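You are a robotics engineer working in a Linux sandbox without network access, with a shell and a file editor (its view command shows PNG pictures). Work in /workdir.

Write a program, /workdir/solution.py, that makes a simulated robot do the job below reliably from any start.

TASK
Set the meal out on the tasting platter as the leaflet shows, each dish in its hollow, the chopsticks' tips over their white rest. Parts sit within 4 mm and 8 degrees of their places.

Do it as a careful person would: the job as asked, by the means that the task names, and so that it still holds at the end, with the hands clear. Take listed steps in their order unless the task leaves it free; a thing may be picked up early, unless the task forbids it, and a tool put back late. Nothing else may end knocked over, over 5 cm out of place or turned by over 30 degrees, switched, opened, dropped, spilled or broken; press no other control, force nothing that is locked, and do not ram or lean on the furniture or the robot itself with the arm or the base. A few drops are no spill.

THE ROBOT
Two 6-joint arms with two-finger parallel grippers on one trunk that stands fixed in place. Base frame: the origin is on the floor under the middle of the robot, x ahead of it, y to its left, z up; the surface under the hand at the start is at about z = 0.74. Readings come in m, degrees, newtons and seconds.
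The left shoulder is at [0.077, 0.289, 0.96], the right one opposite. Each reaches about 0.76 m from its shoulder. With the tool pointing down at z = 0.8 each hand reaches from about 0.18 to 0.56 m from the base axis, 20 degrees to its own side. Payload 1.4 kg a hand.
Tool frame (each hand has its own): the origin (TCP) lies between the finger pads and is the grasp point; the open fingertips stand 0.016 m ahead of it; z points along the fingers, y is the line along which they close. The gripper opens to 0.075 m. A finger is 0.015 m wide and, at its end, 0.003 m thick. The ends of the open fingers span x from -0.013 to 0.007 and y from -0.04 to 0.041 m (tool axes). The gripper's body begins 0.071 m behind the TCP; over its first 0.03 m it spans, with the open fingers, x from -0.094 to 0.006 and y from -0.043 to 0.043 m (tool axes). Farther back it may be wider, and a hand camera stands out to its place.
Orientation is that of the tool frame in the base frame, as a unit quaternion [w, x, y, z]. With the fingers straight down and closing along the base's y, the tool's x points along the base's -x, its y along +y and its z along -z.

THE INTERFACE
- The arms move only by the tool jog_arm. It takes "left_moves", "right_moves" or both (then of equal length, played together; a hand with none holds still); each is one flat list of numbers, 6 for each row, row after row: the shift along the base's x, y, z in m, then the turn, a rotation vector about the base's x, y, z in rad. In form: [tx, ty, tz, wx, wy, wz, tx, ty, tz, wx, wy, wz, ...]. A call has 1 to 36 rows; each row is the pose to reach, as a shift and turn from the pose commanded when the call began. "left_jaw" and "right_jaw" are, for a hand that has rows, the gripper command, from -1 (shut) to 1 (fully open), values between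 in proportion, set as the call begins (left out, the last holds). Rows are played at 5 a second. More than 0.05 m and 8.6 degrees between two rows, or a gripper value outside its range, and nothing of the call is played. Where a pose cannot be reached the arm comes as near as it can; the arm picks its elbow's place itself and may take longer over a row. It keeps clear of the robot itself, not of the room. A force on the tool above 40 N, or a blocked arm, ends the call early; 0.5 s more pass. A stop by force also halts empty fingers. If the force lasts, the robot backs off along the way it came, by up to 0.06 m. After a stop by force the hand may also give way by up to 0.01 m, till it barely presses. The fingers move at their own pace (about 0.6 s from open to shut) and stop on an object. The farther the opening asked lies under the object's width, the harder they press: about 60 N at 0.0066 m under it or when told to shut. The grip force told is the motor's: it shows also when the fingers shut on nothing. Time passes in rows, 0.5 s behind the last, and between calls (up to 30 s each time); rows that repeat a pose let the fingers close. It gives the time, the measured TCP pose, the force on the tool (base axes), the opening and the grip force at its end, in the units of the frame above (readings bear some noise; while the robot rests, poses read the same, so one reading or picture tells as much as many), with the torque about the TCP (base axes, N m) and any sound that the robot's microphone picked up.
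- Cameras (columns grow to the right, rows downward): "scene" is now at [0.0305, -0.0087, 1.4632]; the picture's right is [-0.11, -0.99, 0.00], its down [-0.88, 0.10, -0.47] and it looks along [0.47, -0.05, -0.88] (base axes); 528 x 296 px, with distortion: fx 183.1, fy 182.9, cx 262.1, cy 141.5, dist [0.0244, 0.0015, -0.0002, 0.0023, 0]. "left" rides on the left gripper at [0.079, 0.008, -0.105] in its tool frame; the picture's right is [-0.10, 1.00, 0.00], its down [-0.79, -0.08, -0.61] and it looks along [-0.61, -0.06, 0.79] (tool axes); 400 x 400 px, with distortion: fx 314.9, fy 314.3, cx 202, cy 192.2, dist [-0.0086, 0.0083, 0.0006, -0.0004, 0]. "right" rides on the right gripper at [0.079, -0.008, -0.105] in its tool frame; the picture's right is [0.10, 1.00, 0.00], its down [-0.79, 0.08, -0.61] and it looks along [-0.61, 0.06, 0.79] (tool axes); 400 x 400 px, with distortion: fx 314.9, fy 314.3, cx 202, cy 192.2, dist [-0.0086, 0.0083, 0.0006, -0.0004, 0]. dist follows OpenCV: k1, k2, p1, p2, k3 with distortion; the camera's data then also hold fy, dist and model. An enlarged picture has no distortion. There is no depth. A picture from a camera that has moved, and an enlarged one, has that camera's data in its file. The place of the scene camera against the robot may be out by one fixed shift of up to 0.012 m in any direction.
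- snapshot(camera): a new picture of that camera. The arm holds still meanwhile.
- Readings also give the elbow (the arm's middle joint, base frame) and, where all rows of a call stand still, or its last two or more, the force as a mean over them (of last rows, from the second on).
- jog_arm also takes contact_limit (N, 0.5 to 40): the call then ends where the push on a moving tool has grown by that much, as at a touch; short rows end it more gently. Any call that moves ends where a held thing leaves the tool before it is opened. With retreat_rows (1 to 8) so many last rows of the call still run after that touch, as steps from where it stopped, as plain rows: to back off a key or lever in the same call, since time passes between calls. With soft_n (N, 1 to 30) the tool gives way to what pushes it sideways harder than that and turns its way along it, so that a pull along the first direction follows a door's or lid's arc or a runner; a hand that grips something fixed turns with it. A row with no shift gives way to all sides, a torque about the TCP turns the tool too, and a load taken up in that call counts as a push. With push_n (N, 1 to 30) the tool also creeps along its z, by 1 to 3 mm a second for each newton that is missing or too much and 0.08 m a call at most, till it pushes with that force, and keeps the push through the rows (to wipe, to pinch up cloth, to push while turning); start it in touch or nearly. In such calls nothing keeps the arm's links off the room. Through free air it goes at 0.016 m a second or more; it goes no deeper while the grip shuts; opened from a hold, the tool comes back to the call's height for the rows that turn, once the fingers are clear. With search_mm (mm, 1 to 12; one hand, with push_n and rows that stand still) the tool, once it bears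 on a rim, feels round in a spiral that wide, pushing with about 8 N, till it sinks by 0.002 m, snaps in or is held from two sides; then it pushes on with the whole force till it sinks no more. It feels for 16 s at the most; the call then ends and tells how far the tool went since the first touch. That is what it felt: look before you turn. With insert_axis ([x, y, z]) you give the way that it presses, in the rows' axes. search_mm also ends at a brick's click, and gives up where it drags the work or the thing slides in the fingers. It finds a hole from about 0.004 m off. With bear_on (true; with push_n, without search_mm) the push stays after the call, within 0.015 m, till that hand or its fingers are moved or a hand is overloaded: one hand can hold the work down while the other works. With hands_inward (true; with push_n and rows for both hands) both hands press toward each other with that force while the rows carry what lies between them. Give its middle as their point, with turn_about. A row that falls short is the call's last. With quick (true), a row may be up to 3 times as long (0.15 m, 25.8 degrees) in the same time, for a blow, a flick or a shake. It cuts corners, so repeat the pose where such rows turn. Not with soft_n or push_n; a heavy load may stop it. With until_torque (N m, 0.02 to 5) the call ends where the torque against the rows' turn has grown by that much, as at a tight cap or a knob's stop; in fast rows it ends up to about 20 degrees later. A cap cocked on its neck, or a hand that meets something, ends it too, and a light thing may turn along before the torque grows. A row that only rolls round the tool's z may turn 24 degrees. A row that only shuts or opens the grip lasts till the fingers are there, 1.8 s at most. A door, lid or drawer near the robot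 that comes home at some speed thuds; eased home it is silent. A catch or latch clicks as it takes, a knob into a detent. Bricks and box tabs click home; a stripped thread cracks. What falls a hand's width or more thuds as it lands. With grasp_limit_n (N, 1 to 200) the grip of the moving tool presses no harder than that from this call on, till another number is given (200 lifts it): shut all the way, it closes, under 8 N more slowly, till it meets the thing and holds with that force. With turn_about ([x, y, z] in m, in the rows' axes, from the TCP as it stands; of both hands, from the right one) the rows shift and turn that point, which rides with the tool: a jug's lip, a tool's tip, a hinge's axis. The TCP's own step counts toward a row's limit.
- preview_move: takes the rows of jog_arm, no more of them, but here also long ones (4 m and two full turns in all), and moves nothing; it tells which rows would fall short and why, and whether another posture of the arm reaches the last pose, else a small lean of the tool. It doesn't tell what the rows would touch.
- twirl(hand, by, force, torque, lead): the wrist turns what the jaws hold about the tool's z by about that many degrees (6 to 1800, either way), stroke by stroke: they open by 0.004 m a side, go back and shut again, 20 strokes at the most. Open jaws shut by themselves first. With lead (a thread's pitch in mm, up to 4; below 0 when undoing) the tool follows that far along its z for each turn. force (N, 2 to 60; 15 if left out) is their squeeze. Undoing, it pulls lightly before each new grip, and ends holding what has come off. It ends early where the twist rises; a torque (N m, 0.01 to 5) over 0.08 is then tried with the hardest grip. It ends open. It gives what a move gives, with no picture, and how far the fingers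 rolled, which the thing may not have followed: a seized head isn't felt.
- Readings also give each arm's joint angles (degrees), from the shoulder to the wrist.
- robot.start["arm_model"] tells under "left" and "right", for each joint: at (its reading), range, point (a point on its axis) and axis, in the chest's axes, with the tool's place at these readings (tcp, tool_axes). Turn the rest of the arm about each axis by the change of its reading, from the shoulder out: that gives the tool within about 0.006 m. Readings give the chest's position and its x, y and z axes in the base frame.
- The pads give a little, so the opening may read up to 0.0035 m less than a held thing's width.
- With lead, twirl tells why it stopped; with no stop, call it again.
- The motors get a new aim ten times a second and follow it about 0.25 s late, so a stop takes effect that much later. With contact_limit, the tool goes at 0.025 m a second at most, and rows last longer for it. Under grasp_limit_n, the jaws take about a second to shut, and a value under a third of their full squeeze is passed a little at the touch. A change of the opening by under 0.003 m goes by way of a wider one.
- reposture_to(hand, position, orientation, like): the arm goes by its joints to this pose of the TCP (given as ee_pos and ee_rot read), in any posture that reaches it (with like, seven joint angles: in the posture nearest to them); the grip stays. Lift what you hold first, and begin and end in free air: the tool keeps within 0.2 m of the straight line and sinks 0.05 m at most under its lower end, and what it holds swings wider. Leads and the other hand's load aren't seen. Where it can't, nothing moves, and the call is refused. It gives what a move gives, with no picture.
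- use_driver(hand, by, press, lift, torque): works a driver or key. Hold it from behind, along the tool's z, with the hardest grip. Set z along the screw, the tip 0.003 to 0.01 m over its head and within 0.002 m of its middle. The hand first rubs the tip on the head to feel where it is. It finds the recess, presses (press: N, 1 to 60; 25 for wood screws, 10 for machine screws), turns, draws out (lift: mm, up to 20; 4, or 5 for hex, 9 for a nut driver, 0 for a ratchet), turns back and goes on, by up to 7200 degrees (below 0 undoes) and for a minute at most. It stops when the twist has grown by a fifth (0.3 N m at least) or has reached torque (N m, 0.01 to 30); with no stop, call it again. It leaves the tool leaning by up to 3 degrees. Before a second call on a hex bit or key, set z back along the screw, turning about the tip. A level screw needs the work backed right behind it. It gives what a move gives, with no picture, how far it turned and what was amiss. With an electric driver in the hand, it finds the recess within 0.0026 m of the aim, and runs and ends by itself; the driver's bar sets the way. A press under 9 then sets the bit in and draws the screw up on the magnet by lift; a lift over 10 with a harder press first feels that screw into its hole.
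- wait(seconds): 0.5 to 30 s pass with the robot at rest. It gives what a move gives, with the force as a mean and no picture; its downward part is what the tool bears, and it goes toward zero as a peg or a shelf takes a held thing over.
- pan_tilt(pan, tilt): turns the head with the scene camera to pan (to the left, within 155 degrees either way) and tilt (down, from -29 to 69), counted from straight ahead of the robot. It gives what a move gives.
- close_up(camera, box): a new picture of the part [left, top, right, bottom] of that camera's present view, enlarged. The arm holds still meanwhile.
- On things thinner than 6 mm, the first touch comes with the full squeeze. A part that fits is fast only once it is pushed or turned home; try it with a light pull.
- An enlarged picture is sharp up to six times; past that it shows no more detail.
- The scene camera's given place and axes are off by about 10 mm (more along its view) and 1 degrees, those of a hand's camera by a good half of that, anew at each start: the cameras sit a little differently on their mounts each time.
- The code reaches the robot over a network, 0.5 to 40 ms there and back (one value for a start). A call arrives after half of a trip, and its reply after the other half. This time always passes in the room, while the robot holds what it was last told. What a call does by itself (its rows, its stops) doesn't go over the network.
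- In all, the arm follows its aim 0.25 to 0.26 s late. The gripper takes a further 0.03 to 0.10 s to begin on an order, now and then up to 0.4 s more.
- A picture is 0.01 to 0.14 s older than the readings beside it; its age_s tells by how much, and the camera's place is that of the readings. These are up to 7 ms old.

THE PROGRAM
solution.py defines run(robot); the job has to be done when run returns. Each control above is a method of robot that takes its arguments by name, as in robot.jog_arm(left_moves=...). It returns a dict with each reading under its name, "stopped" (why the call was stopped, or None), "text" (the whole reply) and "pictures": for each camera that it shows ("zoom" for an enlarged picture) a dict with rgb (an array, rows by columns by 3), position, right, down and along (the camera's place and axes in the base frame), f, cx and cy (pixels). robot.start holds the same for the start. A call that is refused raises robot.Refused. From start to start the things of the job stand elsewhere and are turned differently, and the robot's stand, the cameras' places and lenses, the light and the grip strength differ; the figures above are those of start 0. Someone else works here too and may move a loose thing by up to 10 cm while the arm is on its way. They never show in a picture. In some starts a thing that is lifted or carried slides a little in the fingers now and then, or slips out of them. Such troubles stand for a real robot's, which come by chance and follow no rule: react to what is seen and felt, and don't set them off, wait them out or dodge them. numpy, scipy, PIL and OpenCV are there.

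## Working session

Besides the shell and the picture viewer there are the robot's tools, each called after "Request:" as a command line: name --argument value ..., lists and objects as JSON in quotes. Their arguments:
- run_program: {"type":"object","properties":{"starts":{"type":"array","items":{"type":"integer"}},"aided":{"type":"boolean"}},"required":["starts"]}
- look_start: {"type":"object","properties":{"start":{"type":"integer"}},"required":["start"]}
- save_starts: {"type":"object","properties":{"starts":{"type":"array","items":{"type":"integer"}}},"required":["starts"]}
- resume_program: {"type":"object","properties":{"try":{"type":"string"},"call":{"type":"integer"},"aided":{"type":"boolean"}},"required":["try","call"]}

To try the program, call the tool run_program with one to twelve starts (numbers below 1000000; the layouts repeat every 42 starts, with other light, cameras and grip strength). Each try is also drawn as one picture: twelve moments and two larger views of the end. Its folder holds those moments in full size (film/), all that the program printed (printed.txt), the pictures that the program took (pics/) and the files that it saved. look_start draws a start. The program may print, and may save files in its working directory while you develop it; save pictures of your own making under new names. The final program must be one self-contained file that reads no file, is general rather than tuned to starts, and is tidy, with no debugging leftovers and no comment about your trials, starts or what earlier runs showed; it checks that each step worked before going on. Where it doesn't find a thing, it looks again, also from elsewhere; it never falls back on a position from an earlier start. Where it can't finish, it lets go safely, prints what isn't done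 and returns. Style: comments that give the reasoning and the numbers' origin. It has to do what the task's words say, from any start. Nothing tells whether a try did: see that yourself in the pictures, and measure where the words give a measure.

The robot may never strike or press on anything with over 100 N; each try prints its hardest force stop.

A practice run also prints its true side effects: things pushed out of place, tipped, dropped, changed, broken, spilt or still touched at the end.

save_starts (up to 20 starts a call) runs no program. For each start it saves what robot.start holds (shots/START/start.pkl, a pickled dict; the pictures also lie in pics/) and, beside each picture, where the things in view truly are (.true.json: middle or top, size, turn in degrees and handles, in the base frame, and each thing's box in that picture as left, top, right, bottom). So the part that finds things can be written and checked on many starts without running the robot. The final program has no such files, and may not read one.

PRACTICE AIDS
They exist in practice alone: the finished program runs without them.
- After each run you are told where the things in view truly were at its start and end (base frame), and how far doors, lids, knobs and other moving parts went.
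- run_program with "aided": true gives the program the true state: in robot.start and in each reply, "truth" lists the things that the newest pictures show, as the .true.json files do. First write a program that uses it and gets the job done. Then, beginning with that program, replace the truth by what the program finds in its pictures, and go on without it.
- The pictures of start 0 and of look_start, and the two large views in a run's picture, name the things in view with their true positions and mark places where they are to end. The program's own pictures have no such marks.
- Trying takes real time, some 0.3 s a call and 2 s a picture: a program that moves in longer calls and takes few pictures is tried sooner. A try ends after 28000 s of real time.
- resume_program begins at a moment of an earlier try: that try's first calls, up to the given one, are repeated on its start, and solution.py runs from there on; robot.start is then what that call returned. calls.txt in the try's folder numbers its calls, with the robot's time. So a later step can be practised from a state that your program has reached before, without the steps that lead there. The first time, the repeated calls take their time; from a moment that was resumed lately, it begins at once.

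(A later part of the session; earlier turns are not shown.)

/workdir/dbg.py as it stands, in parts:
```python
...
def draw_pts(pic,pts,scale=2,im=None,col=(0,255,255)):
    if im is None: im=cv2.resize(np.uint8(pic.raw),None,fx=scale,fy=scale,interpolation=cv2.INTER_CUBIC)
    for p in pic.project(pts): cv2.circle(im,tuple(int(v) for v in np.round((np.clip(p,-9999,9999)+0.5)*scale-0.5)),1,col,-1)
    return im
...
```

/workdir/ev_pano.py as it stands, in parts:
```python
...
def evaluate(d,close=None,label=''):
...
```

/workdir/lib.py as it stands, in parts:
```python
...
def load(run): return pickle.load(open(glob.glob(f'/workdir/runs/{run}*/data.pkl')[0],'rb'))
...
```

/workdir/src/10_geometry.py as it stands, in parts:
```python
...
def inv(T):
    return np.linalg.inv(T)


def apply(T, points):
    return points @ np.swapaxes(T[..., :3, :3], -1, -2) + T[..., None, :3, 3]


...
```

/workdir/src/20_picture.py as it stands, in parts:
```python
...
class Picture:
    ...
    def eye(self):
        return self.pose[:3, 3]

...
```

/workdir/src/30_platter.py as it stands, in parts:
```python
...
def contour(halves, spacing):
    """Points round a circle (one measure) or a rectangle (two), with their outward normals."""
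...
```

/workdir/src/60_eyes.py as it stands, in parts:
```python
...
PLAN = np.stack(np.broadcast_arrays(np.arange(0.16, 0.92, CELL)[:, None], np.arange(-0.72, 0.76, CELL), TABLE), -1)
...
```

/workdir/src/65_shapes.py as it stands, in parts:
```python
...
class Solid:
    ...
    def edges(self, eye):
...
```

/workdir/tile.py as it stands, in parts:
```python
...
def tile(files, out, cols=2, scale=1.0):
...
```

```bash
cd /workdir && cat src/75* src/80*
```

```text
# ---------------------------------------------------------------- planning

def hand_points():
    """Points on the hand's surface in the tool frame, and how far each moves with the opening."""
    z = np.array([16, 10, 3, -5, -14, -26, -40, -55, -70]) * MM
    x0, x1, thick = (np.interp(-z, -FINGER[:, 0], column) for column in FINGER[:, 1:].T)
    finger = np.array([(x, y, z[i]) for i in range(len(z)) for x in np.linspace(x0[i], x1[i], 3 + i // 3)
                       for y in ((0, thick[i]) if i < 4 else (thick[i],))])
    body = np.array([(x, y, z) for x in (-0.094, -0.06, -0.025, 0.008) for y in (-0.05, 0, 0.05) for z in (-0.07, -0.1)])
    wrist = np.concatenate([0.042 * ring(6) + (-TCP_OFFSET, 0, z) for z in (-0.14, -0.19, -0.25)])
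    # The camera is a cube of 22 mm behind its lens, on a stalk; it sits 8 mm off to either side.
    camera = np.concatenate([apply(camera_mount(side), box_corners(0.011, 0.011, -0.026, -0.004)) for side in SIDE])
    stalk = np.array([(x, 0, -0.11) for x in (0.03, 0.055)])
    rigid = np.concatenate([body, wrist, camera, stalk])
    points = np.concatenate([finger, finger * (1, -1, 1), rigid])
    return points, np.outer(np.r_[np.full(len(finger), 0.5), np.full(len(finger), -0.5), np.zeros(len(rigid))], (0, 1, 0))


HAND_POINTS, HAND_SPREAD = hand_points()
TRAY_RIM = 0.011
LIFT = 0.045                              # the hand comes and goes upright over this height


def hand_at(poses, opening):
    return apply(poses, HAND_POINTS + HAND_SPREAD * np.asarray(opening)[..., None, None])


def opening_for(kind, hold, taking):
    """Wide enough to go over a thing whose place is known to some millimetres, or to let it go."""
    spare = 0.016 if taking and kind is not STICK else 0.012 if taking else 0.009
    return np.minimum(kind.width(hold) + spare, FULL_OPENING)


class Planner:
    """Rates tool poses by reach and by room, and chooses arms and holds."""

    def __init__(self, calibration, world):
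        self.cal, self.world = calibration, world

    def rate(self, side, poses, openings, blocks):
        """The cost of working at each pose; infinite where it is out of reach or there is no room."""
        shape, poses = poses.shape[:-2], poses.reshape(-1, 4, 4)
        openings = np.broadcast_to(openings, shape).ravel()
        q = self.cal.joints(side, poses)
        margin = np.minimum(joint_margin(q), joint_margin(self.cal.joints(side, shift(z=LIFT) @ poses)))
        costs, ok = np.full(len(poses), np.inf), margin > 0
        if ok.any():
            room = clearance(hand_at(poses[ok], openings[ok]), blocks)
            cost = 3 * np.clip(1 - room / (9 * MM), 0, 1) ** 2 + 1.5 * np.clip(1 - margin[ok] / (14 * DEG), 0, 1) ** 2
            costs[ok] = np.where(room > 1.5 * MM, cost + 0.1 * (q[ok, 5] / (60 * DEG)) ** 2, np.inf)
        return costs.reshape(shape)

    def picks(self, side, thing, pose):
        """For each of the kind's holds, the best way to take the thing at this pose: costs and holds."""
        kind = thing.kind
        ways, way_costs = kind.pick_ways
        holds = ways @ kind.holds[:, None]
        costs = self.rate(side, pose @ holds, opening_for(kind, holds, True), self.world.blocks(thing))
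        costs += way_costs + kind.hold_costs[:, None]
        best = np.arange(len(holds)), costs.argmin(1)
        return costs[best], holds[best]

    def puts(self, side, thing, holds, goal, any_yaw=False, near=None):
        """For each hold, the best way to put the thing down at the goal: costs and its poses."""
        kind = thing.kind
        ways, way_costs = kind.put_ways
        if any_yaw and not kind.round:
            ways, way_costs = turn("z", np.arange(24) * 15 * DEG), np.zeros(24)
        poses = goal @ ways @ holds[:, None]
        costs = self.rate(side, poses, opening_for(kind, holds, False)[:, None], self.world.blocks(thing))
        # The flatter the camera looks over the platter, the less well it measures.
        costs += way_costs + (0 if any_yaw else 1) * ((np.pi - tilt_of(poses)) / (30 * DEG)) ** 2
        if near is not None:
            costs += np.linalg.norm((poses - near)[..., :3, :3], axis=(-2, -1))
        return costs.min(1), goal @ ways[costs.argmin(1)]

    def direct(self, thing, pose, goal, sides=tuple(SIDE)):
        """The cheapest way to bring a thing from a pose to its goal with one hold: cost, arm, hold."""
        best = (np.inf, None, None)
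        for side in sides:
            costs, holds = self.picks(side, thing, pose)
            ok = np.isfinite(costs)
            if ok.any():
                costs[ok] += self.puts(side, thing, holds[ok], goal)[0]
                if costs.min() < best[0]:
                    best = (costs.min(), side, holds[costs.argmin()])
        return best

    def relay(self, side, thing, hold, goal, spots):
        """A spot to set a held thing down from where it can be taken anew: cost and its pose there."""
        best, tried = (np.inf, None), 0
        for spot in spots:
            cost, pose = (value[0] for value in self.puts(side, thing, hold[None], spot, any_yaw=True))
            if np.isfinite(cost) and not self.world.crowded(thing, pose):
                cost += self.direct(thing, pose, goal)[0]
                best, tried = min(best, (cost, pose), key=lambda option: option[0]), tried + 1
                if best[0] < 1.5 or tried == 12:
                    break
        return best

    def choose(self, thing, goal):
        """The arm and hold to take a thing with: straight to its goal, or else by way of a relay."""
        best = self.direct(thing, thing.pose, goal)
        if best[0] > RELAY_COST + 1:
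            spots = self.world.spots(thing, goal)
            for side in SIDE:
                costs, holds = self.picks(side, thing, thing.pose)
                for i in np.argsort(costs)[:2]:
                    if costs[i] + RELAY_COST < best[0]:
                        cost = costs[i] + RELAY_COST + self.relay(side, thing, holds[i], goal, spots)[0]
                        best = min(best, (cost, side, holds[i]), key=lambda option: option[0])
        return best


RELAY_COST = 2.5


class World:
    """What stands on the table."""

    def __init__(self, calibration):
        self.cal, self.things, self.fixtures = calibration, [], []
        self.free_spots = np.zeros((0, 3))

    def blocks(self, but=None):
        platter = self.cal.platter()
        blocks = [block(platter, *PLATTER_HALF, TABLE + PLATTER_TOP),
                  block(platter @ shift(WOODEN_REST_X, REST_ROW), 0.008, 0.026, TABLE + WOODEN_REST_TOP)]
        return blocks + self.fixtures + [thing.block for thing in self.things if thing is not but]

    def missing(self, kind):
        return sum(there is kind for there, _ in PLACES) - sum(thing.kind is kind for thing in self.things)

    def overlaps(self, thing):
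        """Whether a thing's middle would lie within another. A chopstick may lie across things."""
        return any(covers(other.pose, (other.kind.half_x + 0.004, other.kind.half_y + 0.004), thing.middle)
                   for other in self.things if (other.kind is STICK) == (thing.kind is STICK))

    def crowded(self, thing, pose):
        hull = apply(pose, thing.kind.hull)
        return clearance(hull + (0, 0, 0.012), self.blocks(thing)[1:]) < 0.011

    def spots(self, thing, goal):
        """Level places to set a thing down for a while, those nearest to a handy one first."""
        r = thing.kind.half_y if thing.kind is STICK else max(thing.kind.halves)
        flats = np.array([(x, y, PLATTER_TOP) for x in (-0.145, -0.115, -0.085, 0.015, 0.125, 0.145) for y in (-0.084,)])
        spots = np.concatenate([apply(self.cal.platter(), flats), self.free_spots])
        handy = (goal[:3, 3] + (0.35, goal[1, 3], TABLE)) / 2
        return shift(*spots[np.argsort(np.linalg.norm(spots - handy, axis=1))].T)


# ---------------------------------------------------------------- finding things

TRAYS = {"left": (0.115, 0.08), "right": (0.115, 0.095)}          # half sides
LEAFLET = np.array([(x, y, z) for x, z in ((-0.004, 0), (0.15, 0.27), (0.2, 0)) for y in (-0.215, 0.215)])
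MOUNTING_PLATE = box_corners(0.15, 0.42, 0.86, 0.88)              # of the robot's own arms
TRAY_FLOOR = 0.004
HOLDER, HOLDER_SEAT, HOLDER_TOP = (0.065, 0.026), 0.018, 0.022
TOLERANCE = np.array([0.3, 0.04, 0.04])   # of a colour: about twice its spread over things and lights
# Large and plain things first, so that no part of them is taken for a smaller one.
SEARCH_ORDER = (LASAGNE, COOKIE, ROLL, *SUSHI.values(), POT, STICK, REST)
SEEN = 0.55                               # the least share of a thing's edges that must be found


def is_grey(colour):
    return (np.abs(colour[..., 1] + 0.015) < 0.04) & (np.abs(colour[..., 2]) < 0.035)


def likeness(picture, points, colour):
    """From 0 to 1, how like that colour the panorama is at these points."""
    seen = sample(picture.smooth, picture.project(points))
    return np.exp(-0.5 * (((seen - colour) / (TOLERANCE + 0.2 * np.abs(colour))) ** 2).sum(-1))


def resting(aside, up, tilt, yaw):
    return spread(aside, aside, up, tilt, tilt, yaw)


def fit_thing(kind, picture, pose, covariance):
    """The better of two fits: from the expected pose, and from the best one that a search finds."""
    starts = (pose, search(kind.shape, picture, pose, covariance))
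    return max((Fit(kind.shape, [picture], pose, covariance, start, (4, 3, 3)) for start in starts),
               key=lambda fit: fit.share)


class Sight:
    """Keeps the world up to date with what the cameras show."""

    def __init__(self, eyes, world):
        self.eyes, self.world, self.cal = eyes, world, eyes.cal
        self.area = None

    # ------------------------------------------------ the scene camera

    def survey(self):
        """Find everything anew. Both hands have to be parked."""
        close_up = self.watch_platter()
        self.read_table(self.eyes.panorama(), close_up)

    def watch_platter(self):
        riders = [apply(inv(self.cal.platter()), thing.hull) for thing in self.world.things]
        self.cal.loosen_platter(2 * MM)
        for anew in (not riders, True):
            picture = self.eyes.find_platter() if anew else self.eyes.platter_close_up(self.cal.platter())
            if self.eyes.fit_platter(picture, [apply(self.cal.platter(), hull) for hull in riders], hunt=True).good:
                return picture
        raise Trouble("the platter is not to be seen")

    def read_table(self, panorama, close_up):
        self.lift_shade(panorama)
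        panorama.hide(MOUNTING_PLATE)
        if self.area is None:
            self.map_room(panorama)
        panorama.hide(apply(self.leaflet, LEAFLET))
        self.map_table(panorama)
        self.world.things = []
        for kind in SEARCH_ORDER:
            options = [(colour, *self.refine(kind, pose, panorama, close_up))
                       for colour, pose in self.candidates(kind, panorama)]
            for colour, share, pose in sorted(options, key=lambda option: -option[0] * option[1] ** 2):
                thing = Thing(kind, pose)
                if share > SEEN and self.world.missing(kind) and not self.world.overlaps(thing):
                    self.world.things.append(thing)

    def lift_shade(self, picture):
        """Count the brightness from the grey table's, with the robot's shadow on it evened out."""
        light, grey = picture.colour[..., 0], is_grey(picture.colour)
        round_platter = picture.outline(apply(self.cal.platter(), box_corners(0.5, 0.2, 0, 0))) > 0
        usual = np.median(light[grey & round_platter])
        weight = np.float32(grey & (light < usual + 0.25))
        # The shadow's edge runs along the picture's rows.
        total, count = (cv2.blur(cv2.blur(values, (71, 7)), (71, 7)) for values in (weight * (light - usual), weight))
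        shade = np.minimum(total / (count + 0.01), 0)
        picture.balance(self.eyes.gains["scene"] * np.exp(-1.1 * shade)[..., None])
        picture.smooth = cv2.GaussianBlur(picture.colour, (0, 0), 1.0) - np.float32([usual, 0, 0])

    def map_room(self, picture):
        """What stays where it is: the leaflet, the wall, and the part of the table that things may be on."""
        plan = sample(picture.smooth, picture.project(PLAN))
        self.site = self.cal.platter()[:3, 3]
        x, y, _ = np.moveaxis(PLAN - self.site, -1, 0)
        # The leaflet's foot is a line, 0.42 m long, with white paper behind it and the table before.
        paper = np.clip((plan[..., 0] - 0.3) / 0.4, 0, 1) * (x > -0.05) * (np.abs(y) < 0.35)
        self.leaflet = best_match(paper, np.arange(-24, 25, 2) * DEG, lambda x, y: (np.abs(x) < 0.02) * np.where(
            (x > 0) & (np.abs(y) < 0.21), 1, -1.0 * (np.abs(y) < 0.24)))
        # The table is 1.3 m wide, with the platter within 0.07 m of its middle and 0.27 m or more from
        # its front edge. The wall is 0.1 m from its left edge; the forearm reaches 0.05 m beyond the wrist.
        ended = (is_grey(plan)[np.abs(x[:, 0]) < 0.2].mean(0) < 0.6) & (y[0] > 0.58) | (y[0] > 0.7)
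        edge = PLAN[0, ended, 1].min(initial=PLAN[0, -1, 1])
        self.area = (np.abs(PLAN[..., 1] - edge + 0.65) < 0.64) & (x > -0.28) & (PLAN[..., 0] < 0.83)
        self.room = [block(self.leaflet @ shift(0.1), 0.1, 0.21, TABLE + 0.08),
                     block(self.leaflet @ shift(0.115), 0.085, 0.21, TABLE + 0.3),
                     block(shift(0.5, edge + 0.15), 1.0, 0.1, 2.0)]

    def map_table(self, picture):
        """The trays to both sides of the platter, the chopsticks' holder before it, and the bare spots."""
        pixels = picture.project(PLAN + (0, 0, 0.007))
        plan, open_view = sample(picture.smooth, pixels), self.area & (sample(picture.hidden, pixels, cv2.INTER_NEAREST) == 0)
        x, y, _ = np.moveaxis(PLAN - self.site, -1, 0)
        warm = np.clip((plan[..., 1] - 0.03) / 0.08, 0, 1) * open_view * ~covers(self.cal.platter(), PLATTER_HALF + 0.012, PLAN)
        self.trays = []
        for side, halves in TRAYS.items():
            tray = best_match(warm * (y * SIDE[side] > 0), np.arange(-30, 31, 4) * DEG, patch(*halves, against=0.5))
            self.trays.append((tray, halves))
            warm = warm * ~covers(tray, np.add(halves, 0.012), PLAN)
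        self.holder = best_match(warm * (np.abs(y) < 0.35), np.arange(0, 180, 3) * DEG, patch(*HOLDER, against=0.7), 0.1)
        self.world.fixtures = self.room + [block(self.holder, *HOLDER, TABLE + 0.004)] + [
            block(self.holder @ shift(end), 0.011, 0.028, TABLE + HOLDER_TOP) for end in (-0.055, 0.055)]
        bare = is_grey(plan) & (np.abs(plan[..., 0]) < 0.45) & open_view
        spots = (cv2.distanceTransform(np.uint8(bare), cv2.DIST_L2, 5) * CELL > 0.04) & (np.abs(y) < 0.45) & (x < 0.12)
        self.world.free_spots = PLAN[::8, ::8][spots[::8, ::8]]

    def ground(self, points):
        """The points brought down onto what lies under them: table, tray or platter."""
        z = TABLE + np.max([TRAY_FLOOR * covers(tray, halves, points) for tray, halves in self.trays]
                           + [PLATTER_TOP * covers(self.cal.platter(), PLATTER_HALF, points)], 0)
        return np.concatenate([points[..., :2], z[..., None]], -1)

    def candidates(self, kind, picture):
        """The poses at which a kind's colours fit best, outside the things found so far, with their merits."""
        ground, halves = self.ground(PLAN), kind.halves
        top = ground + (0, 0, 0.024 if kind is POT else 0.021 if kind is STICK else kind.height - 2 * MM)
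        taken = picture.hidden.copy()
        for thing in self.world.things:
            taken |= picture.outline(apply(thing.pose, thing.kind.shape.corners))
        free = self.area & (sample(taken, picture.project(top), cv2.INTER_NEAREST) == 0)
        yaws = np.zeros(1) if kind.round else np.arange(0, 360 / max(len(kind.turns), 2), 3 if kind is STICK else 7.5) * DEG
        halves = np.array((0.075, 0.003) if kind is STICK else np.subtract(halves, 2 * MM))
        template = patch(*halves, band=0.008, against=0.0 if "side" in kind.colours else 0.3)
        merits = match(likeness(picture, top, kind.colours["top"]) * free, yaws, template, 1.42 * halves.max() + 0.015)
        if "middle" in kind.colours:
            merits *= cv2.blur(likeness(picture, top, kind.colours["middle"]), (3, 3))
        if "side" in kind.colours:
            toward = unit((picture.eye - ground) * (1, 1, 0)) * kind.shape.corners[0, 0]
            merits *= np.mean([likeness(picture, (ground + top) / 2 + toward @ T[:3, :3], kind.colours["side"])
                               for T in turn("z", np.array([-40, 0, 40]) * DEG)], 0)
        options = []
        for _ in range(self.world.missing(kind) + 2):
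            k, i, j = np.unravel_index(merits.argmax(), merits.shape)
            merit, pose = merits[k, i, j], upright(*ground[i, j], yaws[k])
            if merit < 0.04:
                break
            options.append((merit, self.as_stick(picture, raised(pose, 0.021)) if kind is STICK else pose))
            merits[:, covers(pose, halves[[0, -1]] + 0.01, PLAN)] = 0
        return options

    def as_stick(self, picture, red):
        """A chopstick's pose from the top of its red part: which way its tip lies, and on what."""
        tip = np.array([[(x, 0, 0) for x in np.arange(-0.095, -0.05, 0.005)]])
        pose = max((way @ shift(-0.03) for way in (red, red @ turn("z", np.pi))),
                   key=lambda way: sum(likeness(picture, apply(way @ shift(y=y), tip), STICK_TIP)
                                       for y in (-2 * MM, 0, 2 * MM)).sum())
        return self.settled(STICK, raised(pose, -STICK.height), picture)

    def settled(self, kind, pose, picture):
        """The pose slid along the line of sight till the thing rests on what is there."""
        platter, top = self.cal.platter(), picture.project(apply(pose, np.array([(0, 0, 0.7 * kind.height)])))
        point, levels = pose[:3, 3], [place for there, place in PLACES if there is kind]
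        for z in (TABLE + levels[0][2, 3], TABLE + HOLDER_SEAT, *TABLE + np.array([PLATTER_TOP, TRAY_FLOOR, 0])):
            point = np.r_[picture.on_plane(top, z + 0.7 * kind.height)[0, :2], z]
            if z == TABLE + levels[0][2, 3]:
                rests = any(covers(platter @ place, (0.04, 0.012) if kind is STICK else (0.005, 0.005), point) for place in levels)
            elif z == TABLE + HOLDER_SEAT:
                rests = kind is STICK and covers(self.holder, (0.05, 0.025), point)
            else:
                rests = self.ground(point)[2] >= z - 1e-6
            if rests:
                break
        return upright(*point, yaw_of(pose))

    def refine(self, kind, pose, panorama, close_up):
        """A candidate's share of edges and its exact pose."""
        picture = close_up if covers(self.cal.platter(), PLATTER_HALF, pose[:3, 3]) else panorama
        doubt = resting(4 * MM, 0.5 * MM, 0.7 * DEG, (2 if kind is STICK else 6) * DEG)
        fit = fit_thing(kind, picture, pose, doubt)
        fit = Fit(kind.shape, [picture], self.settled(kind, fit.pose, picture), doubt, reaches=(3, 3))
        return fit.share, fit.pose

    # ------------------------------------------------ the hand cameras

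    def look(self, arm):
        """A picture from the hand. Where it shows the platter, that sets the hand's pose right."""
        picture = self.eyes.take(arm.side)
        hulls = [thing.hull for thing in self.world.things]
        fit = self.eyes.fit_platter(picture, hulls)
        if not fit.good and len(fit.hits) > 60:
            self.cal.loosen_platter(3 * MM)
            fit = self.eyes.fit_platter(picture, hulls, hunt=True)
        picture.astray = len(fit.hits) > 60 and fit.share < 0.35
        return picture

    def locate(self, thing, arm, sigma):
        """Measure a thing that stands before the hand."""
        picture = self.look(arm)
        distance = np.linalg.norm(thing.middle - picture.eye)
        for other in self.world.things:
            if other is not thing and (other.kind is STICK or np.linalg.norm(other.middle - picture.eye) < distance):
                picture.hide(other.hull, 1)
        turning = (1 if thing.kind is STICK else 3) * DEG
        fit = fit_thing(thing.kind, picture, thing.pose, resting(sigma, 1.5 * MM, 1.5 * DEG, turning))
        if fit.share < SEEN or fit.hits.sum() < 12:
            raise Trouble(f"the {thing.kind.name} is not where it was")
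        thing.pose = fit.pose

    def in_hand(self, thing, arm, hold):
        """The hold that a thing is in. Between the pads it can slide, and swing about the closing line."""
        thing.pose = arm.pose @ inv(hold)
        picture = self.look(arm)
        pads = hold @ shift(*PAD_MIDDLE)
        to_thing = (untwist(pads @ twist(1e-6 * np.eye(6)) @ inv(pads)) / 1e-6).T
        fits = [fit_thing(thing.kind, picture, arm.pose @ inv(hold),
                          to_thing @ spread(slide, 0.8 * MM, slide, 0.7 * DEG, swing, 1 * DEG) @ to_thing.T)
                for slide, swing in ((1.2 * MM, 1 * DEG), (5 * MM, 5 * DEG))]
        fit = fits[int(fits[1].share > fits[0].share + 0.06)]
        if fit.share < 0.45:
            raise Trouble(f"the {thing.kind.name} is not seen in the hand")
        thing.pose = fit.pose
        return inv(fit.pose) @ arm.pose
```

```bash
cd /workdir && cat src/90* x3.py ev_pano.py v1.py xrec.py show.sh
```

```text
# ---------------------------------------------------------------- the job

GRIP_FORCE = 12.0                         # ample for 100 g, and gentle on food
# Views of the platter that turn every joint: yaw from the bearing, pitch, lean, distance.
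CALIBRATION_VIEWS = [(0, 0, 0, 0.33), (-45, 0, 0, 0.28), (45, 0, 0, 0.28), (0, 25, 0, 0.30),
                     (0, 0, 20, 0.26), (0, 0, -20, 0.26), (-75, 0, 0, 0.24), (75, 0, 0, 0.24), (0, 35, 0, 0.2)]


def parked(side):
    """Out of the scene camera's way and the other arm's; on the left, short of the wall."""
    bearing = {"left": 42, "right": -65}[side] * DEG
    return shift(*shoulder(side)) @ turn("z", bearing) @ shift(0.21, 0, 0.045) @ pointing(0, 8 * DEG)


def stand_off(grasp):
    """From here the hand camera shows the whole thing ahead of the fingertips."""
    return raised(grasp @ shift(z=-0.05), 0.02)


class Job:
    def __init__(self, robot):
        self.cal = Calibration()
        self.arms = {side: Arm(robot, side, self.cal) for side in SIDE}
        self.eyes = Eyes(robot, self.cal, self.arms)
        self.world = World(self.cal)
        self.planner = Planner(self.cal, self.world)
        self.sight = Sight(self.eyes, self.world)

    # ------------------------------------------------ getting about

    def travel(self, arm, pose, thing=None, hold=None):
        """Up as far as the things on the way call for, round the shoulder, and down to the pose."""
        points = HAND_POINTS + HAND_SPREAD * arm.opening
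        if thing:
            points = np.r_[points, apply(inv(hold), thing.kind.hull)]
        blocks, here = self.world.blocks(thing), arm.pose
        enough = (4 if np.linalg.norm(arm.miss(pose)[:2]) < 0.03 else 12) * MM
        best = (-np.inf,)
        for z in np.arange(min(here[2, 3], pose[2, 3]), 1.01, 0.01):
            start, end = (raised(T, max(z - T[2, 3], 0)) for T in (here, pose))
            for inward in (0, 0.04, 0.08):
                way = self.cal.tool(arm.side, arm.joints(arc(arm.side, start, end, inward)), arm.slack)
                room = min(clearance(apply(way, points), blocks).min(), enough)
                if room > best[0] + 0.5 * MM:
                    best = room, start, end, inward
            if best[0] > enough - MM:
                break
        room, start, end, inward = best
        if room < 0:
            raise Trouble(f"the {arm.side} hand has no free way")
        if start[2, 3] > here[2, 3] + 2 * MM:
            arm.line(start)
        arm.swing(end, 0.13 if thing else 0.2, inward)
        if end[2, 3] > pose[2, 3] + 2 * MM:
            arm.line(pose, 0.06)

    def park(self, *sides):
        for side in sides:
            arm = self.arms[side]
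            if np.linalg.norm(arm.miss(parked(side))) > 0.05:
                self.travel(arm, parked(side))

    def use(self, side):
        self.park(*(other for other in SIDE if other != side))
        return self.arms[side]

    # ------------------------------------------------ getting ready

    def calibration_view(self, side, yaw, pitch, lean, distance):
        """The view as asked, or else the most like it that the arm reaches with room to spare."""
        middle = self.cal.platter()[:3, 3] + (0, 0.03 * SIDE[side], PLATTER_TOP)
        bearing = bearing_of(side, middle)
        for nearer, steeper, share in [(0, 0, 1), (0.04, 0, 1), (0.04, 10, 1), (0.07, 10, 1), (0.07, 20, 1),
                                       (0.07, 20, 0.7), (0.1, 25, 0.7), (0.1, 30, 0.4)]:
            axes = pointing(bearing + share * yaw * DEG, (pitch + steeper) * DEG, lean * DEG)
            pose = viewing(side, middle - nearer * turn("z", bearing)[:3, 0], distance, axes)
            pose[2, 3] = max(pose[2, 3], TABLE + 0.11)
            if (joint_margin(self.cal.joints(side, pose)) > 0
                    and clearance(hand_at(pose, FULL_OPENING), self.world.blocks()) > 0.025):
                return pose
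        return None

    def calibrate(self, side):
        arm, seen, tips = self.use(side), 0, 0
        for view in CALIBRATION_VIEWS:
            pose = self.calibration_view(side, *view)
            if pose is None:
                continue
            self.travel(arm, pose)
            picture = self.eyes.take(side)
            if seen < 2:
                self.eyes.balance_on_wood(picture)
            tips += self.eyes.fit_fingertips(picture)
            seen += self.eyes.fit_platter(picture, hunt=seen < 5).good
        self.note("calibrated", side, seen, tips)

    # ------------------------------------------------ taking a thing

    def take(self, arm, thing, hold):
        """Returns the hold that the thing truly is in."""
        kind = thing.kind
        opening = opening_for(kind, hold, True)
        self.travel(arm, stand_off(thing.pose @ hold))
        self.sight.locate(thing, arm, 6 * MM)
        arm.jaw(opening, rows=1)
        self.travel(arm, raised(thing.pose @ hold, kind.rise))
        self.sight.locate(thing, arm, 2 * MM)
        grasp = thing.pose @ hold
        if not np.isfinite(self.planner.rate(arm.side, grasp[None], opening, self.world.blocks(thing))[0]):
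            self.note("tight grasp")
        if np.linalg.norm(arm.miss(grasp)[:2]) > 3 * MM:
            arm.line(raised(grasp, kind.rise), 0.04)
        arm.line(raised(grasp, 5 * MM), 0.04)
        for _ in range(3):
            arm.line(grasp, 0.02)
            self.note("at grasp", arm.miss(grasp) * 1e3)
            if abs(arm.miss(grasp)[2]) < 2.2 * MM:
                break
        if arm.miss(grasp)[2] > 5 * MM:
            raise Trouble(f"the fingers do not get down beside the {kind.name}")
        arm.jaw(0, rows=7, grasp_limit_n=GRIP_FORCE)
        self.note("grip", arm.opening, arm.reply[arm.side + "_grip_force"])
        hold = squared(kind, inv(thing.pose) @ arm.pose)
        if abs(arm.opening - 2 * min(kind.halves if kind is not REST else [kind.width(hold) / 2])) > 6 * MM:
            raise Trouble(f"the fingers did not close on the {kind.name}")
        arm.line(raised(arm.pose, 0.02), 0.04)
        return self.sight.in_hand(thing, arm, hold)

    # ------------------------------------------------ putting it down

    def put(self, arm, thing, hold, goal):
        """Set the held thing down at the goal, which is given on the platter."""
        kind = thing.kind

        def target(near):
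            cost, pose = self.planner.puts(arm.side, thing, hold[None], self.cal.platter() @ goal, False, near)
            if not np.isfinite(cost[0]):
                raise Trouble(f"the {kind.name} cannot be put down as it is held")
            return pose[0]

        pose = target(None)
        self.travel(arm, raised(pose @ hold, 0.015), thing, hold)
        for _ in range(4):
            hold = self.sight.in_hand(thing, arm, hold)
            pose = target(arm.pose)

            def miss():
                return (arm.pose @ inv(hold) - pose)[:3, 3]

            arm.line(raised(pose @ hold, 0.007), 0.02)
            self.note("over", miss() * 1e3)
            if np.linalg.norm(miss()[:2]) < 1.8 * MM:
                arm.line(raised(pose @ hold, -0.0015), 0.015, learn=False)
                self.note("down", miss() * 1e3)
                if miss()[2] > 1.0 * MM:
                    arm.line(raised(pose @ hold, -0.003), 0.015, learn=False)
                    self.note("down again", miss() * 1e3)
                if np.linalg.norm(miss()[:2]) < 2.2 * MM and miss()[2] < 2.0 * MM:
                    break
            arm.line(raised(pose @ hold, 0.015), 0.04)
        else:
            arm.line(raised(pose @ hold, -0.001), 0.015, learn=False)
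        thing.pose = self.cal.platter() @ goal @ nearest_turn(kind, inv(self.cal.platter() @ goal) @ pose)
        away = stand_off(arm.pose)
        self.let_go(arm, kind.rise + 0.005)
        self.travel(arm, away)

    def let_go(self, arm, rise):
        arm.jaw(min(arm.opening + 0.011, FULL_OPENING))
        arm.line(raised(arm.pose, rise), 0.04)
        arm.jaw(FULL_OPENING, rows=1)

    def move(self, thing, place):
        """Bring a thing to its place, or to where it can be taken better."""
        goal = self.cal.platter() @ place
        cost, side, hold = self.planner.choose(thing, goal)
        self.note("---", thing.kind.name, cost, side)
        if not np.isfinite(cost):
            raise Trouble(f"the {thing.kind.name} is out of reach")
        arm = self.use(side)
        hold = self.take(arm, thing, hold)
        direct = self.planner.puts(side, thing, hold[None], goal)[0][0]
        detour, spot = (np.inf, None) if direct < RELAY_COST + 0.5 else \
            self.planner.relay(side, thing, hold, goal, self.world.spots(thing, goal))
        if direct <= detour + RELAY_COST:
            self.put(arm, thing, hold, place)
        else:
            self.note("relay", direct, detour, spot[:3, 3])
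            self.put(arm, thing, hold, inv(self.cal.platter()) @ spot)
        self.sight.locate(thing, arm, 2 * MM)
        off, turned = self.offset(thing, place)
        self.note("put", off * 1e3, turned / DEG)

    def offset(self, thing, place):
        """How far a thing is from a place on the platter: the shift of its middle, and the turn."""
        error = inv(self.cal.platter() @ place) @ thing.pose
        error = error @ inv(nearest_turn(thing.kind, error))
        middle = np.array([0, 0, thing.kind.height / 2, 1])
        turned = untwist(error)[3:] * (thing.kind is not STICK, 1, not thing.kind.round)
        return (error @ middle - middle)[:3], np.linalg.norm(turned)

    def sits(self, thing, kind, place):
        if thing.kind is not kind:
            return False
        off, turned = self.offset(thing, place)
        return np.linalg.norm(off) < 2.8 * MM and turned < 5 * DEG

    def next_move(self):
        """The easiest move of the first step that is not done."""
        for step in STEPS:
            free = [thing for thing in self.world.things if not any(self.sits(thing, *part) for part in step)]
            options = [(thing, place) for kind, place in step for thing in free if thing.kind is kind
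                       if not any(self.sits(other, kind, place) for other in self.world.things)]
            # A thing that is nearly in a place has to be set right before another may go there.
            options = [option for option in options if np.linalg.norm(self.offset(*option)[0]) < 0.012] or options
            if options:
                return min(options, key=lambda o: self.planner.direct(o[0], o[0].pose, self.cal.platter() @ o[1])[0])
        return None

    def run(self):
        for side, arm in self.arms.items():
            arm.swing(parked(side))
        self.eyes.aim_head()
        self.eyes.find_platter()
        self.sight.survey()
        for side in ("left", "right"):
            self.calibrate(side)
        for _ in range(26):
            move = self.next_move()
            if move is None:
                break
            try:
                self.move(*move)
            except Trouble as trouble:
                self.note("TROUBLE", trouble)
                self.recover()
        self.park(*SIDE)


def nearest_turn(kind, pose):
    return kind.turns[np.abs(wrap(yaw_of(kind.turns) - yaw_of(pose))).argmin()]


def squared(kind, hold):
    """The hold after the pads have centred the thing and turned a flat side toward them."""
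    closing = hold[:2, 1]
    if not kind.round:
        hold = turn("z", -wrap(np.arctan2(closing[1], closing[0]), np.pi / 2)) @ hold
    closing = unit(hold[:3, 1] * (1, 1, 0))
    return shift(*-closing * (closing @ (hold @ (*PAD_MIDDLE, 1))[:3])) @ hold
NAMES={'nori':SUSHI['nori'],'cucumber':SUSHI['cucumber'],'sesame':SUSHI['sesame'],'lasagne':LASAGNE,'peanut':POT,'mint':ROLL,'small':COOKIE,'red':STICK}
def kind_of(t): return REST if t['name']=='chopstick rest' else NAMES.get(t['name'].split()[0]) if 'tray' not in t['name'] else None
LOG=open('log.txt','w'); DATA=[]
def note(*a): print(*[np.round(x,3) if isinstance(x,(float,np.ndarray)) else x for x in a],file=LOG,flush=True)
class Sight(Sight):
    first=True
    def truth(s): return s.eyes.robot.log[-1][2].get('truth',[])
    def keep(s,tag,pic,thing=None,arm=None,guess=None,truth=None):
        data=dict(rgb=np.uint8(np.clip(np.round(pic.raw),0,255)),f=pic.focal[0],fy=pic.focal[1],cx=pic.centre[0],cy=pic.centre[1],dist=pic.distortion)
        DATA.append(dict(tag=tag,call=len(s.eyes.robot.log)-1,data=data,pose=pic.pose,name=pic.name,gains=s.eyes.gains[pic.name],kind=thing and thing.kind.name,guess=guess,tool=arm and arm.pose,opening=arm and arm.opening,truth=truth or s.truth(),platter=s.cal.platter(),scene=s.eyes.camera('scene')))
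    def survey(s):
        pic=s.eyes.panorama(); T={(t['name'],tuple(t['centre'])):t for c in s.eyes.robot.log[-7:] for t in c[2].get('truth',[])}
        T=list(T.values()); w=s.world; pl=[t for t in T if t['name']=='tasting platter'][0]
        if s.first:
            s.cal.learn_values(lambda x:x[...,:2],np.array(pl['centre'][:2]),0.0004); pic.pose=s.eyes.camera('scene')
        s.keep('pano',pic,truth=T)
        L,edge=s.map_table(pic); note('leaflet',L[:2,3],yaw_of(L)/DEG,'edge',edge,[(t['centre'],t['yaw']) for t in T if t['name']=='leaflet'],len(w.free_spots))
        w.things=[Thing(kind_of(t),upright(*t['centre'][:2],t['centre'][2]-kind_of(t).height/2,t['yaw']*DEG)) for t in T if kind_of(t)]
        if s.first:
            st=[t for t in w.things if t.kind is STICK]; H=st[0].pose.copy(); H[:3,3]=(st[0].pose[:3,3]+st[-1].pose[:3,3])/2; s.H=H@shift(0.015)
        w.fixtures+=[block(s.H@shift(x),0.008,0.026,TABLE+0.024) for x in(-.055,.055)]+[block(s.H,.065,.026,TABLE+.008)]
        note('tilted',[(t['name'],t['tilt']) for t in T if t['tilt']>2])
        s.first=False
    def true_pose(s,thing,guess):
        k=thing.kind; c=[t for t in s.truth() if kind_of(t) is k]
        if not c: raise Trouble('no truth')
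        mid=(guess@[0,0,k.height/2,1])[:3]; t=min(c,key=lambda t:np.linalg.norm(t['centre']-mid))
        if np.linalg.norm(t['centre']-mid)>0.003 or t['tilt']>3: note('   truth-guess',(t['centre']-mid)*1e3,'yaw',wrap(t['yaw']*DEG-yaw_of(guess),2*np.pi/len(k.turns))/DEG,'tilt',t['tilt'])
        yaw=yaw_of(guess)+(0 if k.round else wrap(t['yaw']*DEG-yaw_of(guess),2*np.pi/len(k.turns)))
        return upright(*t['centre'][:2],t['centre'][2]-k.height/2+0.0005*(round(k.height*1e3)%2),yaw)
    def look(s,arm,held=None):
        pic=s.eyes.take(arm.side)
        for t in s.world.things: pic.hide(held[1] if held and t is held[0] else t.hull)
        f=s.eyes.fit_platter(pic)
        if len(f.hits)>40 and not f.good: note('   platter',f.share,f.hits.sum())
        return pic
    def locate(s,thing,arm,sigma):
        pic=s.look(arm); s.keep('locate',pic,thing,arm,thing.pose); new=s.true_pose(thing,thing.pose)
        far=np.linalg.norm(new[:3,3]-thing.pose[:3,3])>0.02; thing.pose=new
        if far: raise Trouble('moved')
    def in_hand(s,thing,arm,hold):
        pic=s.look(arm,(thing,apply(arm.pose@inv(hold),thing.kind.hull))); guess=arm.pose@inv(hold); s.keep('held',pic,thing,arm,guess)
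        new=s.true_pose(thing,guess); new[:3,:3]=guess[:3,:3]; new[:3,3]+=np.array([0,0,thing.kind.height/2])-guess[:3,2]*thing.kind.height/2
        return inv(new)@arm.pose
def recover(s):
    for a in s.arms.values():
        if a.pose[2,3]<0.9:
            s.sight.keep('trouble',s.eyes.take(a.side),None,a); s.let_go(a,0.04)
    s.park(*SIDE); s.sight.survey()
Job.note=staticmethod(note); Job.recover=recover
def run(robot):
    import traceback
    robot=Rec(robot); job=Job(robot)
    try: job.run(); job.sight.survey()
    except Exception: note(traceback.format_exc()); print(traceback.format_exc()[-300:])
    finally:
        for i,c in enumerate(robot.log):
            for line in c[2]['text'].split('\n'):
                if any(w in line for w in('leant','stopped','sound','slid','heard')): note('CALL',i+1,line[:200])
        pickle.dump(DATA,open('data.pkl','wb'))
from lib import *
import time,collections
class FakeEyes:
    def __init__(s,platter,g): s.gains={'scene':g}; s.cal=Calibration(); s.cal.put_platter(platter,1e-3)
def evaluate(d,close=None,label=''):
    p=pic_of(d); ey=FakeEyes(d['platter'],d['gains']); w=World(ey.cal); s=Sight(ey,w); opts=[]
    ref=s.refine; cand=s.candidates; col={}
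    def candidates(k,p):
        o=cand(k,p); col.update({id(P):m for m,P in o}); keep.append(o); return o
    s.candidates=candidates; keep=[]
    def refine(k,pose,a,b):
        r=ref(k,pose,a,b); opts.append((k,(*r,col[id(pose)]))); return r
    s.refine=refine; t0=time.time(); s.read_table(p,pic_of(close) if close else p); dt=time.time()-t0
    out=[]; E=[]; used=set()
    for t in d['truth']:
        k=kind_of(t)
        if not k: continue
        c=[x for x in w.things if x.kind is k]; x=min(c,key=lambda x:np.linalg.norm(x.middle-t['centre'])) if c else None
        e=(x.middle-t['centre'])*1e3 if x else np.full(3,99.); ey_=0 if k.round or not x else wrap(yaw_of(x.pose)-t['yaw']*DEG,2*np.pi/len(k.turns))/DEG
        if np.linalg.norm(e)>9 or abs(e[2])>2.6 or abs(ey_)>5: out.append(f"{k.name} at {t['centre']} tilt {t['tilt']}: e {e.round(0)} {ey_:.0f} "+' '.join('%.2f/%.2f'%(r[0],r[2]) for kk,r in opts if kk is k))
        else: E.append((k.name,*[(r[0],r[2]) for kk,r in opts if r[1] is x.pose][0],*e,ey_))
    false=[(k.name,r[0],r[2]) for k,r in opts if not any(r[1] is x.pose for x in w.things) and not any(np.linalg.norm((r[1]@k.middle)[:3]-x.middle)<0.012 for x in w.things if x.kind is k)]
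    if out: print(label,'%.1fs'%dt,'; '.join(out))
    return s,p,E,false
if __name__=='__main__':
    EE=[]; F=[]
    for f in sorted(glob.glob(sys.argv[1]+'/data.pkl')):
        P=[d for d in pickle.load(open(f,'rb')) if d['tag']=='pano']
        for i in sorted({0,1%len(P),len(P)//2,len(P)-1}):
            s,p,E,false=evaluate(P[i],label=f.split('/')[1]+' %d'%i); EE+=E; F+=false
    for k in KINDS:
        a=np.array([e[1:] for e in EE if e[0]==k]); fs=['%.2f/%.2f'%x[1:] for x in sorted([x for x in F if x[0]==k and x[1]>0.5],key=lambda x:-x[2])]
        if len(a): print('%-15s'%k,len(a),'share',np.percentile(a[:,0],[0,10,50]),'col',np.percentile(a[:,1],[0,10,50]),'mean',a[:,2:].mean(0).round(1),'sd',a[:,2:].std(0).round(1),'false',*fs[:3])
from ev_pano import *
import cProfile,pstats
def show(d):
    s,p,E,F=evaluate(d); im=np.uint8(np.clip(p.raw*d['gains']*1.7,0,255)).copy()
    for t in s.world.things: draw_pts(p,apply(t.pose,t.kind.shape.edges(apply(inv(t.pose),p.eye[None])[0])[0])[::2],1,im)
    for T,h in s.trays+[(s.holder,HOLDER)]: draw_pts(p,apply(T,contour(h,0.01)[0]),1,im,(255,0,255))
    c=cv2.findContours(np.uint8(s.area),cv2.RETR_LIST,cv2.CHAIN_APPROX_NONE)[0]
    for cc in c: draw_pts(p,PLAN[cc[::3,0,1],cc[::3,0,0]],1,im,(255,255,0))
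    return im
if __name__=='__main__':
    pr=cProfile.Profile(); pr.enable()
    ims=[show([d for d in load(r) if d['tag']=='pano'][i]) for r,i in (('013_start8',0),('013_start7',0))]
    pr.disable(); pstats.Stats(pr).sort_stats('tottime').print_stats(8)
    tile(ims,'my/a.png',1)
import pickle
np.set_printoptions(precision=2,suppress=True,linewidth=200)
class Rec:
    """records every call"""
    def __init__(s,r): s.r=r; s.start=r.start; s.Refused=r.Refused; s.log=[]
    def __getattr__(s,n):
        def f(**k):
            o=getattr(s.r,n)(**k); s.log.append((n,k,o)); return o
        return f
for d in runs/$1*; do echo "== $d"; grep -v -E "^(at grasp|over|down|grip|tilted \[\])" $d/log.txt | cut -c1-130 | tr '\n' '|' | sed 's/  */ /g; s/--- /\n/g; s/ sushi//g' | grep -E "${2:-.}"; done
```

```bash
cd /workdir && cat dbg.py tile.py && cat > v1.py <<'EOF'
from ev_pano import *
def show(d,box=None,z=1):
    s,p,E,F=evaluate(d); im=np.uint8(np.clip(p.raw*d['gains']*1.7,0,255)).copy()
    for t in s.world.things: draw_pts(p,apply(t.pose,t.kind.shape.edges(apply(inv(t.pose),p.eye[None])[0])[0])[::2],1,im)
    for T,h in s.trays+[(s.holder,HOLDER)]: draw_pts(p,apply(T,contour(h,0.01)[0]),1,im,(255,0,255))
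    c=cv2.findContours(np.uint8(s.area),cv2.RETR_LIST,cv2.CHAIN_APPROX_NONE)[0]
    for cc in c: draw_pts(p,PLAN[cc[::3,0,1],cc[::3,0,0]],1,im,(255,255,0))
    return im
if __name__=='__main__':
    ims=[show([d for d in load(r) if d['tag']=='pano'][int(i)]) for r,i in (a.split(':') for a in sys.argv[1:])]
    tile(ims,'my/a.png',1)
EOF
OMP_NUM_THREADS=1 python3 v1.py 013_start6:0 013_start7:-1
```

```text
import numpy as np, cv2
from tile import tile
def draw_fit(fit, k=0, scale=2):
    e=fit.edges[k]; pic=e.picture
    im=cv2.resize(np.uint8(pic.raw),None,fx=scale,fy=scale,interpolation=cv2.INTER_CUBIC)
    n0=sum(len(x.local) for x in fit.edges[:k])
    P=pic.project(e.local@fit.pose[:3,:3].T+fit.pose[:3,3]) if False else e.pixels
    for p,h in zip(P,fit.hits[n0:]):
        cv2.circle(im,tuple(int(v) for v in np.round((p+0.5)*scale-0.5)),1,(0,255,0) if h else (255,0,255),-1)
    return im
def draw_pts(pic,pts,scale=2,im=None,col=(0,255,255)):
    if im is None: im=cv2.resize(np.uint8(pic.raw),None,fx=scale,fy=scale,interpolation=cv2.INTER_CUBIC)
    for p in pic.project(pts): cv2.circle(im,tuple(int(v) for v in np.round((np.clip(p,-9999,9999)+0.5)*scale-0.5)),1,col,-1)
    return im
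def plot(series,size=(500,300),title=''):
    W,H=size; im=np.full((H,W,3),255,np.uint8)
    X=np.concatenate([s[0] for s in series]); Y=np.concatenate([s[1] for s in series])
    x0,x1,y0,y1=X.min(),X.max()+1e-9,Y.min(),Y.max()+1e-9
    cols=[(0,0,200),(200,0,0),(0,150,0),(200,120,0),(150,0,150),(0,150,150)]
    for k,(x,y) in enumerate(series):
        p=np.c_[(np.array(x)-x0)/(x1-x0)*(W-20)+10,H-10-(np.array(y)-y0)/(y1-y0)*(H-35)].astype(np.int32)
        cv2.polylines(im,[p],False,cols[k%6],1)
        for q in p: cv2.circle(im,tuple(int(v) for v in q),2,cols[k%6],-1)
    cv2.putText(im,f'{title} x {x0:.2f}..{x1:.2f} y {y0:.2f}..{y1:.2f}',(5,15),0,0.45,(0,0,0),1); cv2.rectangle(im,(0,0),(W-1,H-1),(128,128,128))
    return im
import sys, cv2, numpy as np
def tile(files, out, cols=2, scale=1.0):
    ims=[cv2.imread(f) if isinstance(f,str) else (np.ascontiguousarray(f[...,::-1]) if f.ndim==3 else f) for f in files]
    ims=[cv2.resize(i,None,fx=scale,fy=scale,interpolation=cv2.INTER_CUBIC if scale>1 else cv2.INTER_AREA) if scale!=1 else i for i in ims]
    h=max(i.shape[0] for i in ims); w=max(i.shape[1] for i in ims)
    rows=(len(ims)+cols-1)//cols
    o=np.zeros((rows*h,cols*w,3),np.uint8)
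    for k,i in enumerate(ims):
        if i.ndim==2: i=cv2.cvtColor(i,cv2.COLOR_GRAY2BGR)
        o[(k//cols)*h:(k//cols)*h+i.shape[0],(k%cols)*w:(k%cols)*w+i.shape[1]]=i
    cv2.imwrite(out,o)
if __name__=="__main__":
    tile(sys.argv[4:],sys.argv[1],int(sys.argv[2]),float(sys.argv[3]))
 7.4s white rest at [0.216, -0.441, 0.751] tilt 0: e [99. 99. 99.] 0 0.26/0.69 0.50/0.68 0.10/0.62
 6.7s white rest at [0.426, -0.067, 0.77] tilt 0: e [-177. -616.  -19.] -88 0.62/0.57 0.31/0.47 0.50/0.44; chopstick at [0.415, -0.106, 0.78] tilt 0: e [23. -1. -0.] 0 1.00/0.63 0.92/0.60 0.36/0.29 0.38/0.27
```

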